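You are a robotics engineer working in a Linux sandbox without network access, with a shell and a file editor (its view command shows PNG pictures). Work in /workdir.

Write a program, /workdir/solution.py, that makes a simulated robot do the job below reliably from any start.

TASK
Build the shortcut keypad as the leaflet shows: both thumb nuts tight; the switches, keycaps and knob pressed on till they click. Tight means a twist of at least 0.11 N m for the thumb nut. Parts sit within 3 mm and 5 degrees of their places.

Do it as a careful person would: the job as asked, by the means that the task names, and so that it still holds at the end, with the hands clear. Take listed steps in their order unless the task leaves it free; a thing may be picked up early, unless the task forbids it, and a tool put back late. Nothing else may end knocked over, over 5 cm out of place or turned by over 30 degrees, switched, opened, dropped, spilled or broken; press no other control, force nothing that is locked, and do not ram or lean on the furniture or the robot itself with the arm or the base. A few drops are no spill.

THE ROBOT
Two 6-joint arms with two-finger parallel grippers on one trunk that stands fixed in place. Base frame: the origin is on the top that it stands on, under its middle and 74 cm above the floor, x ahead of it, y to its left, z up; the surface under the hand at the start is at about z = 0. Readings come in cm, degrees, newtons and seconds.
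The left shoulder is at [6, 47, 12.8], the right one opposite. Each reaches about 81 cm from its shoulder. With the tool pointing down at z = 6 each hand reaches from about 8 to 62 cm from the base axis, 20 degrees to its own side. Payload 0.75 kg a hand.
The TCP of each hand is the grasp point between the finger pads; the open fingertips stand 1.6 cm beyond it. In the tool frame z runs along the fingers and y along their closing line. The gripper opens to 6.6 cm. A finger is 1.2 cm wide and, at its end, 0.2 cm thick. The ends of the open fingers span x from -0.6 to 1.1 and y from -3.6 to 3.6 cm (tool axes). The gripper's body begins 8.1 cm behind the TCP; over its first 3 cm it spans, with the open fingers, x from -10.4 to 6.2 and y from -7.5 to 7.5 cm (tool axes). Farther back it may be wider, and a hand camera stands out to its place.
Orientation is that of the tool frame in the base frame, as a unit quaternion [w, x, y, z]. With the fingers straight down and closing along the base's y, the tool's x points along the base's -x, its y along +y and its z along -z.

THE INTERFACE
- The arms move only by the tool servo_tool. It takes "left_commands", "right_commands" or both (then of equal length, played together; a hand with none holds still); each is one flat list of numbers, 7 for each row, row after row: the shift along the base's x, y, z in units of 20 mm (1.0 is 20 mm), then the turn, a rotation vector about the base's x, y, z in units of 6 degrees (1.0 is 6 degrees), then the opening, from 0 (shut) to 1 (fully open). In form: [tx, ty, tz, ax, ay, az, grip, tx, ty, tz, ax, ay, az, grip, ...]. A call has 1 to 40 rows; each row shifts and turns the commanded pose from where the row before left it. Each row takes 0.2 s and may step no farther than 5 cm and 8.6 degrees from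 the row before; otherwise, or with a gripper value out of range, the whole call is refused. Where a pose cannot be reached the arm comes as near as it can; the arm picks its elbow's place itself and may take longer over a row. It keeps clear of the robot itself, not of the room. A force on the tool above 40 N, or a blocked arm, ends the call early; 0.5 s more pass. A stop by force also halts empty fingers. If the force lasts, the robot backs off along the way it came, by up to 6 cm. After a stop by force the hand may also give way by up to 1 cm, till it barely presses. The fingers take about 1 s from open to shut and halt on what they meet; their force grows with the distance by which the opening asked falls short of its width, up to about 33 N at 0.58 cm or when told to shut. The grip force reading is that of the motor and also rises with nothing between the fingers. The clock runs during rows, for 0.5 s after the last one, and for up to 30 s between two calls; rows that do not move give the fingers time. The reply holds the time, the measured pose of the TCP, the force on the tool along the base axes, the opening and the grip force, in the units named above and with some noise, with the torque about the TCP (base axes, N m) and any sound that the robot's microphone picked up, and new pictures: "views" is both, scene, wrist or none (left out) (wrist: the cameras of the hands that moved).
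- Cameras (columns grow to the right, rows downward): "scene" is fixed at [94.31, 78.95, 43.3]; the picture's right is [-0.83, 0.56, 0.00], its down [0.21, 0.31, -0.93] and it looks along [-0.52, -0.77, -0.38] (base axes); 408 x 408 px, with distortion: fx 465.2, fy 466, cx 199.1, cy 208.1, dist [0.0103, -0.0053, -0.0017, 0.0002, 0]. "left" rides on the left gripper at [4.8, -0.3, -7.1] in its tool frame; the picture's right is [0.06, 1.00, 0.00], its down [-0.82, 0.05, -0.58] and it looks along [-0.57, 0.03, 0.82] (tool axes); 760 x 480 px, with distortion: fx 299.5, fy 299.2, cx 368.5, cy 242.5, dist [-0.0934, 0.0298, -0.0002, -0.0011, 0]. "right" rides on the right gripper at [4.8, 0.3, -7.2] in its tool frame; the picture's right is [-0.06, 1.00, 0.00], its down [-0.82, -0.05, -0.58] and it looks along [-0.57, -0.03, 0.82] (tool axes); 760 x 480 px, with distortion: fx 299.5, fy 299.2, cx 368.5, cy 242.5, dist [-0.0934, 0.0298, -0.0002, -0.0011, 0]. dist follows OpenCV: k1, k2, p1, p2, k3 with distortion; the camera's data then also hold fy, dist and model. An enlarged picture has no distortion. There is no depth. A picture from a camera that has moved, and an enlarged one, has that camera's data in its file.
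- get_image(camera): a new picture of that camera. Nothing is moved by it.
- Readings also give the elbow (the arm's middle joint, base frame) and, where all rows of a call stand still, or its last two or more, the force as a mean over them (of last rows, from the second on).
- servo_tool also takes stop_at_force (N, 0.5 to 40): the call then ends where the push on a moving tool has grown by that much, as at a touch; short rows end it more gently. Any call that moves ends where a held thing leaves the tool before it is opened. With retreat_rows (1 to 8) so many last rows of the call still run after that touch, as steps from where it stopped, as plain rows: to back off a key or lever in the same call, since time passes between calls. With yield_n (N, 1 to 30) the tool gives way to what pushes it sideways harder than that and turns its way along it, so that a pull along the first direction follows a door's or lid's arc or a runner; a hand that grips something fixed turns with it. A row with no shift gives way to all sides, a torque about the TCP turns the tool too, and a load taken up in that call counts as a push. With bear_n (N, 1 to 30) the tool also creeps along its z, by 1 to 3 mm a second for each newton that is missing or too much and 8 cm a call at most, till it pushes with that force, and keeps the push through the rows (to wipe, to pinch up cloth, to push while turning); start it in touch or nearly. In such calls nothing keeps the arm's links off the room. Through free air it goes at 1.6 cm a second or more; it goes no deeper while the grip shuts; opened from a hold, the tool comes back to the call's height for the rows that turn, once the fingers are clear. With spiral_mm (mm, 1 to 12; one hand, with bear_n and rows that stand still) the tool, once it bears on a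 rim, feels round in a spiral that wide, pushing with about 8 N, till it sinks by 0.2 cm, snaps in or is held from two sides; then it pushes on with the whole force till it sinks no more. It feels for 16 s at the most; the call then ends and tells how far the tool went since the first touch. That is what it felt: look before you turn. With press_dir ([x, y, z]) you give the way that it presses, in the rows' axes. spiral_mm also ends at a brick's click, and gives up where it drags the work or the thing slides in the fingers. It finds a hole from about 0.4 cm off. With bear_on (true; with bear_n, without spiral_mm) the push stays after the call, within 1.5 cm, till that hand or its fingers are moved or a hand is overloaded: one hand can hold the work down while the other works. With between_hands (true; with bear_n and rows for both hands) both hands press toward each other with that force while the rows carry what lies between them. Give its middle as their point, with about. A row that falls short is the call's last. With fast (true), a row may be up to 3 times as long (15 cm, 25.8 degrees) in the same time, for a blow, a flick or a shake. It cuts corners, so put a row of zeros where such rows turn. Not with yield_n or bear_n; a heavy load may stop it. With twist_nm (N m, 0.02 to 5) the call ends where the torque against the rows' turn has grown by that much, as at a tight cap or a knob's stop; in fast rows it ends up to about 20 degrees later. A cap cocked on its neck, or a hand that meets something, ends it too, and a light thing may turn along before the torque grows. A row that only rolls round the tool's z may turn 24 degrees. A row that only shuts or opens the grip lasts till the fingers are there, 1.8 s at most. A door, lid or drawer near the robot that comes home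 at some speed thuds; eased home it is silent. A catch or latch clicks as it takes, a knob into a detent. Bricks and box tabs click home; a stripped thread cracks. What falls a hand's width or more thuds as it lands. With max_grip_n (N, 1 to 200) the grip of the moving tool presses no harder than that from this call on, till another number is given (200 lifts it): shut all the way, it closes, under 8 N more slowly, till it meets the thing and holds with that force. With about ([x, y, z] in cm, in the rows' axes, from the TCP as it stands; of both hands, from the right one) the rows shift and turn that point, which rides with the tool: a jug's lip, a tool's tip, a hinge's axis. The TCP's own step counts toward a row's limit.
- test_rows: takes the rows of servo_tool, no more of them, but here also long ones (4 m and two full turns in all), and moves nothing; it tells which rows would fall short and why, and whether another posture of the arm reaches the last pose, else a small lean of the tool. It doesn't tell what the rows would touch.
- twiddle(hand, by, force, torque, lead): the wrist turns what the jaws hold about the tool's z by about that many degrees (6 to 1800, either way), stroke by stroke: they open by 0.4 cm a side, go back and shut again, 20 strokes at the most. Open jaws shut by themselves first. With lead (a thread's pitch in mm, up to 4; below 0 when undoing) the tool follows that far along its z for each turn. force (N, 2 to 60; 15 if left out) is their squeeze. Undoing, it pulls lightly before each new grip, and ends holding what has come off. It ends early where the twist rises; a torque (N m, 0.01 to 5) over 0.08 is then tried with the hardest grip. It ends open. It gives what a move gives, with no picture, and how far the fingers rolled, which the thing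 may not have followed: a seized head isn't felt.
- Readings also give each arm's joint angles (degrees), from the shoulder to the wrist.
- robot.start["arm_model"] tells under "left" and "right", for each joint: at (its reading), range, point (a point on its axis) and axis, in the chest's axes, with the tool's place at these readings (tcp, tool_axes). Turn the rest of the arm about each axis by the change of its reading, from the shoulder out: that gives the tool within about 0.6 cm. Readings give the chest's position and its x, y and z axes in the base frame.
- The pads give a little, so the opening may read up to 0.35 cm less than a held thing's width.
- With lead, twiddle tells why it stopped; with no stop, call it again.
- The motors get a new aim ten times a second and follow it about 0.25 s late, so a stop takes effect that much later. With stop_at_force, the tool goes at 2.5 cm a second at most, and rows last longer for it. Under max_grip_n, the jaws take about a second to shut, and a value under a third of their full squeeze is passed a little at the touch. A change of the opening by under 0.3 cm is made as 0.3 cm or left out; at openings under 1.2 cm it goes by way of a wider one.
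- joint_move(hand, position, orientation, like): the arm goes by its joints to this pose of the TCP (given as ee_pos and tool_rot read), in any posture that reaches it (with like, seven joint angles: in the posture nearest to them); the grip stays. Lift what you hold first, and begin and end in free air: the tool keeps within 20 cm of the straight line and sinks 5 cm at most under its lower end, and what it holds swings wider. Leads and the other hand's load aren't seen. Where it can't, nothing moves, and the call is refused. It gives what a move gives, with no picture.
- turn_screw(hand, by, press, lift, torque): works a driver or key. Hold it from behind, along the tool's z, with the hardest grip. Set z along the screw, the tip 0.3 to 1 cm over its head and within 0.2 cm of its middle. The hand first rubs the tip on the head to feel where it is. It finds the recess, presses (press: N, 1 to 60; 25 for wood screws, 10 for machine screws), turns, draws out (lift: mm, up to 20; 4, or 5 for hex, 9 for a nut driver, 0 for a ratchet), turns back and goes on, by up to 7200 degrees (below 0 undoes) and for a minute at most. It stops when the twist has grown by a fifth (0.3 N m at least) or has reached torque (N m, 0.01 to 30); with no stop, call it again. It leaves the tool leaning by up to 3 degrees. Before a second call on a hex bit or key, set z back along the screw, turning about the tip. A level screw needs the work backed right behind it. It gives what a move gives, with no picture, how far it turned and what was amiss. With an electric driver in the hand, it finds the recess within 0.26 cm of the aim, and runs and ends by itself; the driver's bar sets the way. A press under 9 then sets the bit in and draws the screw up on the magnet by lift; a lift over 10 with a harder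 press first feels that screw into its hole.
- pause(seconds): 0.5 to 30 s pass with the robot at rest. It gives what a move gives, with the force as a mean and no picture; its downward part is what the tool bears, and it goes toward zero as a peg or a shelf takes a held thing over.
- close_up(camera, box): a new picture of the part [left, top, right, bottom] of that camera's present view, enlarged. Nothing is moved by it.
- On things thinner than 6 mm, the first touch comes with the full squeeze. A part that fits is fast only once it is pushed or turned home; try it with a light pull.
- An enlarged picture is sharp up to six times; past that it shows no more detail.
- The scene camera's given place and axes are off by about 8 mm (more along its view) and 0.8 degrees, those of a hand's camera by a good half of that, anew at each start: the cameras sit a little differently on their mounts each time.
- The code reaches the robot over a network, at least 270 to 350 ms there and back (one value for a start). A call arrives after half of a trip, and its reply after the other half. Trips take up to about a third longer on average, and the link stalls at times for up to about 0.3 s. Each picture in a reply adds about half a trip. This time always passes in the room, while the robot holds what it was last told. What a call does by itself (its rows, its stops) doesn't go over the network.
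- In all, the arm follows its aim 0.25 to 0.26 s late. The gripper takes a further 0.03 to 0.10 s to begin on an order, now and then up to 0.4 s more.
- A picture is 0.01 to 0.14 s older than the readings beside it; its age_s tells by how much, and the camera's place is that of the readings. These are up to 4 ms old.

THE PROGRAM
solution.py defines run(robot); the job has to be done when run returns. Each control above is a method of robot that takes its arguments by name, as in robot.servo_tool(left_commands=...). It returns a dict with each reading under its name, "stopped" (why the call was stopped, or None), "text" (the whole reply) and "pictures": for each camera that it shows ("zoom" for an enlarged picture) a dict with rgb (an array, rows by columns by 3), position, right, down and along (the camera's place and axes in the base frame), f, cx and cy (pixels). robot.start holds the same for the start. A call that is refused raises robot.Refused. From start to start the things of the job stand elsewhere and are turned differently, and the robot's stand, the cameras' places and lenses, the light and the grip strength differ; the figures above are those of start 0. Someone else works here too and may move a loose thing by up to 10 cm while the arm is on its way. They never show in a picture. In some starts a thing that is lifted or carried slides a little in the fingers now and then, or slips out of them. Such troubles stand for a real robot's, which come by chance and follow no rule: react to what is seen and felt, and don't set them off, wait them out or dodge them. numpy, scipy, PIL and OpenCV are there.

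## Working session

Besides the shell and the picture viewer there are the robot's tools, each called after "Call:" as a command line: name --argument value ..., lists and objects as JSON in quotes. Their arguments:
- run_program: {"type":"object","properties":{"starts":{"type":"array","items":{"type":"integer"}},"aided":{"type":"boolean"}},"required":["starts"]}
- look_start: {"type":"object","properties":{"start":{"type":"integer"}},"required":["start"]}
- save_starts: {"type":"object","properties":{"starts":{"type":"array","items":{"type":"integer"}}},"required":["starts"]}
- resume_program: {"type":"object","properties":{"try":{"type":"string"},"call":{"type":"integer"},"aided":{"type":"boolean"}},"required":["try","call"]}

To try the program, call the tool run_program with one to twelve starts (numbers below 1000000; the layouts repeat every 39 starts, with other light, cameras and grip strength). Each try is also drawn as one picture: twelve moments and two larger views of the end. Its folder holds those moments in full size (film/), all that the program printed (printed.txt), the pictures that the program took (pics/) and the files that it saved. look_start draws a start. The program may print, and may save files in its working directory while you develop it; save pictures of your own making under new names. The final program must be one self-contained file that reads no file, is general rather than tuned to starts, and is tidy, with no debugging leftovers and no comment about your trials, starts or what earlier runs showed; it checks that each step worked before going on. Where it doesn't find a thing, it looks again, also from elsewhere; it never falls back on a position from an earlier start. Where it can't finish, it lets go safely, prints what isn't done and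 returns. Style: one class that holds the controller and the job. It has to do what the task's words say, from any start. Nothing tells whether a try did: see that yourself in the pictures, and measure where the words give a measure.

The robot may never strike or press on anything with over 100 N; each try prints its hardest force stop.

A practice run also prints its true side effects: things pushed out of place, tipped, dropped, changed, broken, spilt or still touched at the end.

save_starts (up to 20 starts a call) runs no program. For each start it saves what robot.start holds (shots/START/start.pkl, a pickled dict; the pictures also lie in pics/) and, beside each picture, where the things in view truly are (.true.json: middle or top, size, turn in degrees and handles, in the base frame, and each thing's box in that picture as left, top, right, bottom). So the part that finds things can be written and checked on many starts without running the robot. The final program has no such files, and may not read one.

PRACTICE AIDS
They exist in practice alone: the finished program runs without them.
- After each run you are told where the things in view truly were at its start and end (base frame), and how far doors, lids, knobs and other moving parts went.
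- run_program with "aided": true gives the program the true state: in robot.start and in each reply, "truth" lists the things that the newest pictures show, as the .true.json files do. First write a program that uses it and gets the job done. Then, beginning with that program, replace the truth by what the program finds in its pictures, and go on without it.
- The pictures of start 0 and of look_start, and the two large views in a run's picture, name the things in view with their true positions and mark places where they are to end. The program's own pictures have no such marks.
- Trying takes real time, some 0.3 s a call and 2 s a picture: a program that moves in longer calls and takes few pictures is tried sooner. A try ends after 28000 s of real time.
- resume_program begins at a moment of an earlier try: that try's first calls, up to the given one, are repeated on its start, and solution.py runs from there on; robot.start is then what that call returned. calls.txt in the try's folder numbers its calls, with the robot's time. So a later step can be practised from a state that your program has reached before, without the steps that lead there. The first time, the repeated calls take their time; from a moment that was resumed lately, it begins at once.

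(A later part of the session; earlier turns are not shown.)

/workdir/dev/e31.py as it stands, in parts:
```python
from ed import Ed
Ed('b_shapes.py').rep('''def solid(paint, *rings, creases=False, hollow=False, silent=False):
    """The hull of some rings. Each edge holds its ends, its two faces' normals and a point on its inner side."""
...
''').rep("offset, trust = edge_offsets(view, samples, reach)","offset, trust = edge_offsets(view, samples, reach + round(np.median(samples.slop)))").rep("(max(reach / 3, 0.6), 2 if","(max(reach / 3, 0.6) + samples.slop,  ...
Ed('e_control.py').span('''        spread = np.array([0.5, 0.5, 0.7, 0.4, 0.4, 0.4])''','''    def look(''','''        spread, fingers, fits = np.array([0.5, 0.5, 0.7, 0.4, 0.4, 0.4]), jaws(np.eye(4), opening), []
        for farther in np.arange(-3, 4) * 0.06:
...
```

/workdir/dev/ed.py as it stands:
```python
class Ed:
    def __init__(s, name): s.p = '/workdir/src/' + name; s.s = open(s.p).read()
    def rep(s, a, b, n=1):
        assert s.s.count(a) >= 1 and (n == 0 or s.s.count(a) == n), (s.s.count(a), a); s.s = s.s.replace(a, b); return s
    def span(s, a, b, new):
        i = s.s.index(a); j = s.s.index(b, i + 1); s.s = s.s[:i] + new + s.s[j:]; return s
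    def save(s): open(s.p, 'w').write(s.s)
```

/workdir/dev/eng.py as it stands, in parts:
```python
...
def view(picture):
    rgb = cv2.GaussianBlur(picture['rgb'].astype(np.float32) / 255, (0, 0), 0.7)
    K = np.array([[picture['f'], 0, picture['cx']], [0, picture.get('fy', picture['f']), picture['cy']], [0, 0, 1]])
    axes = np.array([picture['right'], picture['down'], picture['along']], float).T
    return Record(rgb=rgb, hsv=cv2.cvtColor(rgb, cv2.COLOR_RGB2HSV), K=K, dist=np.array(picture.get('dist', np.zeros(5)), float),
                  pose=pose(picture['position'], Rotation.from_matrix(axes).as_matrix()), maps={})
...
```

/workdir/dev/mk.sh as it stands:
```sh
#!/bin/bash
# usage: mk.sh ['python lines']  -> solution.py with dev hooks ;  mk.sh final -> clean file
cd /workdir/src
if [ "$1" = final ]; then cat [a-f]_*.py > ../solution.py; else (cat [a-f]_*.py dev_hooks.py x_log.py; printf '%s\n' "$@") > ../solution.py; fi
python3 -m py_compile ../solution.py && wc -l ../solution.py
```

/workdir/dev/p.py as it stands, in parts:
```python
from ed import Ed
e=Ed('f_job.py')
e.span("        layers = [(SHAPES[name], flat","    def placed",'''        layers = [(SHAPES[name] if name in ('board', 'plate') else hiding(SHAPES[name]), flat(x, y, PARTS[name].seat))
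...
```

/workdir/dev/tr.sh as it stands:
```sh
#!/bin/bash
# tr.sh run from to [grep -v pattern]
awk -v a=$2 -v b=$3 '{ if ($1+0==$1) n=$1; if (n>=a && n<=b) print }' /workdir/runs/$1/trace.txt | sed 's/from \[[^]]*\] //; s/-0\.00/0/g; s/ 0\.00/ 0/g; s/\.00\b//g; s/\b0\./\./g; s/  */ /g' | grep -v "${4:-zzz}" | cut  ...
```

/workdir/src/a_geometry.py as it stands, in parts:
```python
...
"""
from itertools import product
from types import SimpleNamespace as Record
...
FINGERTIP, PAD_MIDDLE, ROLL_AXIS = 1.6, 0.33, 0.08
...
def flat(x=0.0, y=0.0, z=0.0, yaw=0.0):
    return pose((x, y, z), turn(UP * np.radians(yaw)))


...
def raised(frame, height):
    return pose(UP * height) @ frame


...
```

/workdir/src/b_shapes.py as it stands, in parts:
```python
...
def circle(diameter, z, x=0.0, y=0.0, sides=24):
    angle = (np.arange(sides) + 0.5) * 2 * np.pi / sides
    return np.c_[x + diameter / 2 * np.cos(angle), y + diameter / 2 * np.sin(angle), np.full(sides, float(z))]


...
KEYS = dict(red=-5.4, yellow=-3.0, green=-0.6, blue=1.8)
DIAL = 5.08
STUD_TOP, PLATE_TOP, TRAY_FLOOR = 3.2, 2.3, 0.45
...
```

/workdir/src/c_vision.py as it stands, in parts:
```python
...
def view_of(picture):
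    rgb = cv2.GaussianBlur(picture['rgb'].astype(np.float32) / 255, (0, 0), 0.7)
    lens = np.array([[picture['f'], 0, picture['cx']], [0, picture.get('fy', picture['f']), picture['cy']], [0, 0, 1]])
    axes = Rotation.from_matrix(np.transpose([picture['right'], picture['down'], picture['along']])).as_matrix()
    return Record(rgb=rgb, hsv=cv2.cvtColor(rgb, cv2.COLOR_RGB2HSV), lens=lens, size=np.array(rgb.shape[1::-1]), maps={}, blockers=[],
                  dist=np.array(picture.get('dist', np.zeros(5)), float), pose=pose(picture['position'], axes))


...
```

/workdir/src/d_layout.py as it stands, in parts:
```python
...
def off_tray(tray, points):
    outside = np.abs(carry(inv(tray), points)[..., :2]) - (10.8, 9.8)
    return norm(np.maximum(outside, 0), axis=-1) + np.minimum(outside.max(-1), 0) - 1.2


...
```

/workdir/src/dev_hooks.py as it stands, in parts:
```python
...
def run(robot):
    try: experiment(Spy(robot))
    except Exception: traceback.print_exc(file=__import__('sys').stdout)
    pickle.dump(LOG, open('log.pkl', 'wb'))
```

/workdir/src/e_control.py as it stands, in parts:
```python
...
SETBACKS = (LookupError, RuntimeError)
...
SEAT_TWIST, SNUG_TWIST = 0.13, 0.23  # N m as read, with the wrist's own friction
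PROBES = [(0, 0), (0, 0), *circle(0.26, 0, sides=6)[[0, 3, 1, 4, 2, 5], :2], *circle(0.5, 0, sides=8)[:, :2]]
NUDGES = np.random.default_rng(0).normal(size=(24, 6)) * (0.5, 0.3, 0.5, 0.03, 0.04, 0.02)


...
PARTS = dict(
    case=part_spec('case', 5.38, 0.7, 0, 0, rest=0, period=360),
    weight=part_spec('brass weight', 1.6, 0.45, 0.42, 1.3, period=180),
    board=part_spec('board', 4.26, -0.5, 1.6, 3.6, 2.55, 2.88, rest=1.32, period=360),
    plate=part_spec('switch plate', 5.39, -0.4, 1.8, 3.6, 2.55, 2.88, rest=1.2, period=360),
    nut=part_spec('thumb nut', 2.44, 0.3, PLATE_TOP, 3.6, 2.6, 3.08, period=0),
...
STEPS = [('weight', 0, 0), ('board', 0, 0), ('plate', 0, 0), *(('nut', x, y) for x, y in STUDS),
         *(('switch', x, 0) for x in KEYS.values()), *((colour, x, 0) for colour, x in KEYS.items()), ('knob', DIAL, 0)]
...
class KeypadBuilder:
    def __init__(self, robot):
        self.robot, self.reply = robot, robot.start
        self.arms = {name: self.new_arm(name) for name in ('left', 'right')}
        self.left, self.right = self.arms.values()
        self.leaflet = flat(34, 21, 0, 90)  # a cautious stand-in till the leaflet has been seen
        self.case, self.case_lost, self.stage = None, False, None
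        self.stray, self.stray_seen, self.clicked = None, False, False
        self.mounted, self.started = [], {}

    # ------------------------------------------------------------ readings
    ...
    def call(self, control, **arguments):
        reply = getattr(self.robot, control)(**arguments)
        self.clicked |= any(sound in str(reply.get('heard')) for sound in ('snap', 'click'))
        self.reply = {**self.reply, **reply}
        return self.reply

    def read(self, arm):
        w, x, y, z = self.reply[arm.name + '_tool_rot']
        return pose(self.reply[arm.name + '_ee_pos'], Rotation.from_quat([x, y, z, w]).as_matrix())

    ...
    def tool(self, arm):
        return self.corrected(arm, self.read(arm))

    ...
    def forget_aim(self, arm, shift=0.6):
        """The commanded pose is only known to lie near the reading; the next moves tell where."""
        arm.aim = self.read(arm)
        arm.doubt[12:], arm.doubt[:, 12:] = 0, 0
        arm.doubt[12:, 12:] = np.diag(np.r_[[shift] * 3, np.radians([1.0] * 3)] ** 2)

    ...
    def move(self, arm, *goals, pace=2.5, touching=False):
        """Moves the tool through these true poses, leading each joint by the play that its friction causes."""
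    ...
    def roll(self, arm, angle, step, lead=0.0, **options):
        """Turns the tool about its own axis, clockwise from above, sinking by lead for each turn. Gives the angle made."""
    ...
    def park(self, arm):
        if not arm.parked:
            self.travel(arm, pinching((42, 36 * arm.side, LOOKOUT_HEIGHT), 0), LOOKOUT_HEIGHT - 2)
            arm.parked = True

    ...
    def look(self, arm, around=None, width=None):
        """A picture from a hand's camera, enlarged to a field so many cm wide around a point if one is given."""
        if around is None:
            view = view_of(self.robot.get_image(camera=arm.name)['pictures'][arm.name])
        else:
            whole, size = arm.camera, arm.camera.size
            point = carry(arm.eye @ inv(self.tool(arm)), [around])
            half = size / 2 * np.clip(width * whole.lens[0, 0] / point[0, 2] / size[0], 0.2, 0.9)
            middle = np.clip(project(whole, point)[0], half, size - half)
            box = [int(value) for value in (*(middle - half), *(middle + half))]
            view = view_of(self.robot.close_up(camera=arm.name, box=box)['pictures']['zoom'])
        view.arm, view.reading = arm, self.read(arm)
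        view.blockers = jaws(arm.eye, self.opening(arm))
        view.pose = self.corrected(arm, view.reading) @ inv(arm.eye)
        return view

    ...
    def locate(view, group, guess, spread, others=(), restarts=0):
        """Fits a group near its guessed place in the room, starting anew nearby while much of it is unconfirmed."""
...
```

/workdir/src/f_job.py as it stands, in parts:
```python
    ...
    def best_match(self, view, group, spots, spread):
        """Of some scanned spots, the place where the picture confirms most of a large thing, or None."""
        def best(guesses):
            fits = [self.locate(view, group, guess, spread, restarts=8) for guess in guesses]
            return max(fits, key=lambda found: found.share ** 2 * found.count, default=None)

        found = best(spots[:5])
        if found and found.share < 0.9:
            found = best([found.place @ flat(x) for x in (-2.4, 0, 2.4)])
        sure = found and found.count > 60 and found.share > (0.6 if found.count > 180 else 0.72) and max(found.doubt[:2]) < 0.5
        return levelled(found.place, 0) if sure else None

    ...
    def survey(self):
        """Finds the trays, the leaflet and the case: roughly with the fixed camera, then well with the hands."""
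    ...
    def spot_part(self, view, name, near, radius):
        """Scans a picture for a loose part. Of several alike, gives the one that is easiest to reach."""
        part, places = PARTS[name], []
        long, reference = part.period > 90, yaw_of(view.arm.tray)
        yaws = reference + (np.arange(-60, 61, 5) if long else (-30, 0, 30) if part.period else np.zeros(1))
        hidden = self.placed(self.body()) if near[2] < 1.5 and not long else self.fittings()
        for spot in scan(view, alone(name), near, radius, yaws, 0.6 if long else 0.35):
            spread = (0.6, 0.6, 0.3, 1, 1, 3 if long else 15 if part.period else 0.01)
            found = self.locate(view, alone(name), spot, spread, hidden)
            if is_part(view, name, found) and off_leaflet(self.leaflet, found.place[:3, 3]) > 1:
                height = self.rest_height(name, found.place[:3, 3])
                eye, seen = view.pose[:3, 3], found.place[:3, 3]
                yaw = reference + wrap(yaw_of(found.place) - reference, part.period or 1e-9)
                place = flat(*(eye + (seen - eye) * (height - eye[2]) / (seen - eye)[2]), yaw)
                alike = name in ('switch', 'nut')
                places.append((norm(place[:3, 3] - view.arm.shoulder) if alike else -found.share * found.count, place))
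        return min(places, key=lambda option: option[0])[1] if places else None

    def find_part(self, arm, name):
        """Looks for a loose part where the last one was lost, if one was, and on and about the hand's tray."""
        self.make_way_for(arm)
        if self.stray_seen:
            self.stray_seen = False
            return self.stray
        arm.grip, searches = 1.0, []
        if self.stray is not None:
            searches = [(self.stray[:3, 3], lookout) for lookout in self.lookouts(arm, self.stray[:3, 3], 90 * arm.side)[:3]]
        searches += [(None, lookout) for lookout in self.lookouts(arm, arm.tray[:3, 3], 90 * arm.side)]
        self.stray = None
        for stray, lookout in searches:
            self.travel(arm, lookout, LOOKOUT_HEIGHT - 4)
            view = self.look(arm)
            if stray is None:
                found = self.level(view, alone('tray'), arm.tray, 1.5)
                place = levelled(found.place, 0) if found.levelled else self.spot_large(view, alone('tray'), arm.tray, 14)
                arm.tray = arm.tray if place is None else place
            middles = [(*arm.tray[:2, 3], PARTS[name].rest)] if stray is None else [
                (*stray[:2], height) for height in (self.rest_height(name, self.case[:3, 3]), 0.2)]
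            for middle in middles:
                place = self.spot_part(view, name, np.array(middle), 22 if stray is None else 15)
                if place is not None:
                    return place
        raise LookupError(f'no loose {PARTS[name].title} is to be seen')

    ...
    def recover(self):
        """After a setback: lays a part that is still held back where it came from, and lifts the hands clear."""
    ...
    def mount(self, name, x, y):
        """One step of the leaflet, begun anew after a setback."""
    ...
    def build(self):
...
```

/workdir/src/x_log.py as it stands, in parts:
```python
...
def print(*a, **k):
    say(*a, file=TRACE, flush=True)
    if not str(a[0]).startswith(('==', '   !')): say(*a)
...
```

```bash
cd /workdir; W=170 dev/tr.sh 030_start35 40 62 "level\|fit tray\|spot_part\|choose" | cut -c1-170 | grep -v "fit weight.*share \.[0-7]"; grep -l "slipped" runs/*/trace.txt runs/*/printed.txt 2>/dev/null; grep -h -B3 "slipped" runs/02[5-9]*/trace.txt | cut -c1-170 | head -20
```

```text
 40 112.9 > mv r [59.07 -33.84 4.36 14.95 -1.21 -94.63] err [-.16 .06 -.05 .10 .13 .09] F [-.7, -.5, -1.4] sp 4.9
 41 112.9 . fit weight [59.08 -33.12 .43 .65 .03 85.38] share .98 n 138 true [59.0, -33.1, .9] 85.0 0 d [.08 -.02]
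 42 115.4 > st r [59.02 -33.85 3.76 14.95 -1.21 -94.62] True (-.5 -.0 -.1 .1) F [6.0, .7, -.3] sp 5.1
 44 119.4 > st r [59.02 -33.85 2.36 14.95 -1.21 -94.62] True (-.8 -.3 1.3 .1) (-.2 .8 .6 .2) F [-1.3, .7, -.5] sp 5.4
 45 120.9 clasp weight 1.56 F [1.8, 1.0, -.3]
 ! 46 servo_tool 123.5 stopped in row 8 (right hand): the held thing left the tool; the commanded pose is now the measured one {'stopped in row 8 (right hand)': 'the held
Setback with the brass weight: the right hand was stopped (stopped in row 8 (right hand): the held thing left the tool; the commanded pose is now the measured one).
 46 123.5 recover
 46 123.5 release right 2
 48 127.4 > mv r [58.86 -33.95 8.39 14.65 -.84 -94.80] err [.50 .11 .65 .22 -.91 .05] F [9.7, 1.2, .1] sp 4.1
 49 129.4 > mv r [59.36 -33.84 10 14.87 -1.71 -94.63] err [-.03 -.01 .08 .09 -.09 .07] F [1.5, -.2, -2.2] sp 3.4
 49 129.4 bring_case 0
 49 129.4 lay_in weight
 49 129.4 find_part right weight
 50 133.1 > mv r [60.20 -31.53 16.39 16.38 -11.47 -125] err [.04 .11 .28 -.31 -.44 -.21] F [1.8, .9, -.7] sp 3.4
 51 133.1 . fit weight [58.97 -33.01 .28 -.01 .36 86.35] share .95 n 60 true [58.8, -33.3, .9] 86.0 0 d [.17 .29]
 51 133.1 pick right weight [58.99 -32.99 .45 0 0 86.35] [-.73 0 1.91 0 -15 180]
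 52 137.6 > mv r [58.94 -33.72 7.36 14.97 -.96 -93.65] err [-.06 -.03 .76 .16 -.54 -.07] F [-10.7, -2.3, -3.2] sp 4.3
 53 137.6 . fit weight [58.89 -33.22 .37 .21 -.01 86.21] share .81 n 84 true [58.8, -33.3, .9] 86.0 0 d [.09 .08]
 54 141.0 > mv r [58.84 -33.95 4.36 14.97 -.99 -93.79] err [-.02 -.07 -.13 .13 .29 -.24] F [3.7, .9, -1.2] sp 5.1
 55 141.0 . fit weight [58.88 -33.31 .42 .70 .04 86.08] share .98 n 139 true [58.8, -33.3, .9] 86.0 0 d [.08 -.01]
 57 145.6 > st r [58.83 -34.04 3.76 14.96 -1.02 -93.92] True (-1.4 .8 -.8 -.2) (-.9 -.6 -.9 -.1) F [-7.6, -1.6, -2.5] sp 5.3
 58 147.6 > st r [58.83 -34.04 2.36 14.96 -1.02 -93.92] True (-.6 .2 -.0 .1) F [-5.7, -1.0, -3.0] sp 5.5
 59 149.0 clasp weight 1.56 F [10.0, 1.0, .1]
 ! 60 servo_tool 151.3 stopped in row 6 (right hand): the held thing left the tool; the commanded pose is now the measured one {'stopped in row 6 (right hand)': 'the held
Setback with the brass weight: the right hand was stopped (stopped in row 6 (right hand): the held thing left the tool; the commanded pose is now the measured one).
 60 151.3 recover
 60 151.3 release right 2
 62 155.1 > mv r [58.71 -34.09 8.73 15 -1.17 -93.98] err [.50 .24 .57 .56 -1.08 .11] F [12.6, 2.3, .4] sp 4.3
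```

```bash
cd /workdir; for r in 030_start4 030_start0 030_start35; do echo $r; grep "fit tray" runs/$r/trace.txt | sed 's/.*true/true/; s/ d .*//' | paste <(grep "fit tray" runs/$r/trace.txt | awk '{print $1}') - | awk '{k=$3 $4 $5 $6; if(!(k in s)){s[k]=1; printf "%s %s; ", $1,k}} END{print ""}'; done; W=170 dev/tr.sh 030_start4 140 290 "level\|fit\|> \|stroke\|clasp nut\|held"
```

```text
030_start4
3 [52.1,-35.0,0.7]107.0; 8 [51.3,18.8,0.6]92.0; 
030_start0
3 [49.6,-19.4,0.7]103.0; 8 [53.8,33.6,0.6]100.0; 
030_start35
3 [52.3,-32.6,0.7]85.0; 8 [50.5,18.7,0.6]94.0; 
 140 309.6 screw_on (8.60,.50)
 140 309.6 start_nut (8.60,.50) None
 140 309.6 find_part left nut
 143 321.0 pick left nut [56.56 18.86 .45 0 0 91.70] [.98 0 1.78 0 25 0]
 157 347.1 lower_on left [8.60 .50 0 0 0 0]
 161 356.3 release left 4
 224 494.5 snug_up left (8.60,.50) 300
 250 528.7 snug_up left (8.60,.50) 300
== state 266 before nut 4 t 546.9
 266 546.9 bring_case 2
 266 546.9 screw_on (-8.60,.50)
 266 546.9 start_nut (-8.60,.50) .60
 266 546.9 find_part left nut
 268 556.5 pick left nut [56.74 12.30 .45 0 0 91.62] [.98 0 1.78 0 25 0]
 278 576.1 set_down left [41.37 -5.44 2.30 0 0 98.03]
 281 583.3 release left 4
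 286 598.6 pick right nut [41.18 -5.21 2.30 0 0 98.84] [.33 0 2.10 0 0 0]
```

```bash
cd /workdir/dev; cat > e32.py <<'E'
from ed import Ed
Ed('a_geometry.py').rep("from itertools import product","from itertools import cycle, islice, product").save()
e=Ed('e_control.py')
e.rep('''PROBES = [(0, 0), (0, 0), *circle(0.26, 0, sides=6)[[0, 3, 1, 4, 2, 5], :2], *circle(0.5, 0, sides=8)[:, :2]]
NUDGES = np.random.default_rng(0).normal(size=(24, 6)) * (0.5, 0.3, 0.5, 0.03, 0.04, 0.02)
''','''PROBES = [(0, 0), *circle(0.26, 0, sides=6)[[0, 3, 1, 4, 2, 5], :2], *circle(0.5, 0, sides=8)[[0, 3, 6, 1, 4, 7, 2, 5], :2]]
NUDGES = np.vstack([np.outer((KEY_PITCH, -KEY_PITCH), np.eye(6)[0]),
                    np.random.default_rng(0).normal(size=(22, 6)) * (0.5, 0.3, 0.5, 0.03, 0.04, 0.02)])
''')
e.rep("        self.mounted, self.started = [], {}\n","        self.mounted, self.started, self.probes = [], {}, None\n")
e.rep('''        reply = getattr(self.robot, control)(**arguments)
''','''        try:
            reply = getattr(self.robot, control)(**arguments)
        except self.robot.Refused as refusal:
            for arm in self.arms.values():
                self.forget_aim(arm)
            raise RuntimeError(f'a call was refused ({refusal})') from refusal
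''')
e.rep("view_of(self.robot.get_image(camera=arm.name)['pictures'][arm.name])","view_of(self.call('get_image', camera=arm.name)['pictures'][arm.name])")
e.rep("view_of(self.robot.close_up(camera=arm.name, box=box)['pictures']['zoom'])","view_of(self.call('close_up', camera=arm.name, box=box)['pictures']['zoom'])")
e.save()
Ed('b_shapes.py').rep("DIAL = 5.08","KEY_PITCH, DIAL = 2.4, 5.08").save()
e=Ed('f_job.py')
e.span("        def best(guesses):","        sure = found",'''        fits = [self.locate(view, group, spot, spread, restarts=10) for spot in spots[:5]]
        found = max(fits, key=lambda found: found.share ** 2 * found.count, default=None)
''')
e.rep('''                alike = name in ('switch', 'nut')
                places.append((norm(place[:3, 3] - view.arm.shoulder) if alike else -found.share * found.count, place))
''','''                astray = 100 * (off_tray(view.arm.tray, place[:3, 3]) > 0) * (self.stray is None)
                rank = norm(place[:3, 3] - view.arm.shoulder) + astray if name in ('switch', 'nut') else -found.share * found.count
                if all(norm((self.case @ flat(x, y) - place)[:2, 3]) > 1.6 for other, x, y in self.mounted if other == name):
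                    places.append((rank, place))
''')
e.rep('''        self.stray = None
        for stray, lookout in searches:
''','''        for self.stray, lookout in searches:
''')
e.save()
E
python3 - <<'E'
import pickle
L=pickle.load(open('/workdir/runs/030_start2/log.pkl','rb'))
for n,k,r in L[:6]:
    if n!='servo_tool': print(n,r.keys())
E
```

```text
get_image dict_keys(['stopped', 'text', 'taken', 'truth'])
get_image dict_keys(['stopped', 'text', 'taken', 'truth'])
```

```bash
cd /workdir/dev; python3 - <<'E'
s=open('e32.py').read()
i=s.index("e.rep('''                alike = name in")
s=s[:i]+'''e.rep("""                alike = name in ('switch', 'nut')
                places.append((norm(place[:3, 3] - view.arm.shoulder) if alike else -found.share * found.count, place))
""","""                rank = norm(place[:2, 3] - near[:2]) if name in ('switch', 'nut') else -found.share * found.count
                if all(norm((self.case @ flat(x, y) - place)[:2, 3]) > 1.6 for other, x, y in self.mounted if other == name):
                    places.append((rank, place))
""")
e.rep("Of several alike, gives the one that is easiest to reach.","Of several alike, gives the nearest to the point scanned about.")
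e.rep("scene = view_of(self.reply['pictures']['scene'])","scene = view_of(self.robot.start['pictures']['scene'])")
e.rep(\'\'\'        """Lowers the held part till it has found its stud, hole or stem, feeling round about while it is blocked."""
\'\'\',\'\'\'        """Lowers the held part till it has found its stud, hole or stem, feeling round about while it is blocked.

        A round part swings unseen in the fingers each time that it is blocked, so it gets few tries on one grip.
        """
\'\'\')
e.rep("for offset in PROBES:","for offset in [(0, 0), *islice(self.probes, len(PROBES) if part.period else 3)]:")
e.rep("""        if abs(back) > 5:
            self.roll(arm, -back, 24)
""","""        if abs(back) > 5:
            self.move(arm, raised(self.tool(arm), max(PLATE_TOP + FINGERTIP + 1 - self.tool(arm)[2, 3], 0.3)))
            self.roll(arm, -back, 24)
""")
e.rep("""        for _ in range(6):
            try:
                if self.case_lost""","""        self.probes = cycle(PROBES)
        for _ in range(8):
            try:
                if self.case_lost""")
e.span("    def build(self):","def run(robot)",\'\'\'    def build(self):
        try:
            if self.case is None:
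                self.survey()
            for step in STEPS[len(self.mounted):]:
                self.mount(*step)
            print('The keypad is built.')
        except SETBACKS as failure:
            self.recover()
            missing = ', '.join(PARTS[name].title for name, _, _ in STEPS[len(self.mounted):])
            print(f'Stopped, as {failure}. Not mounted: {missing}.')
        for arm in self.arms.values():
            try:
                self.park(arm)
            except SETBACKS as setback:
                print(f'The {arm.name} hand could not be parked: {setback}.')


\'\'\')
e.save()
'''
open('e32.py','w').write(s)
E
python3 e32.py; sed -i 's/for k, v in vars(b).items() if k != .robot.}/for k, v in vars(b).items() if k not in ("robot", "probes")}/' ../src/dev_hooks.py; grep -n "probes" ../src/*.py | cut -c1-150; ./mk.sh
```

```text
../src/c_vision.py:211:            probes, normal = Record(paint=samples.paint[use]), samples.normal[use, None]
../src/c_vision.py:216:            contrast = np.clip(painted(view, probes, at - gap) - painted(view, probes, at + gap), -1, 1)
../src/dev_hooks.py:51:    pickle.dump((len(LOG), {k: ({a: c for a, c in v.items() if a != 'pictures'} if k == 'reply' else v) for k, v in vars(b).ite
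../src/e_control.py:61:        self.mounted, self.started, self.probes = [], {}, None
../src/f_job.py:415:        for offset in [(0, 0), *islice(self.probes, len(PROBES) if part.period else 3)]:
../src/f_job.py:597:        self.probes = cycle(PROBES)
1632 ../solution.py
```

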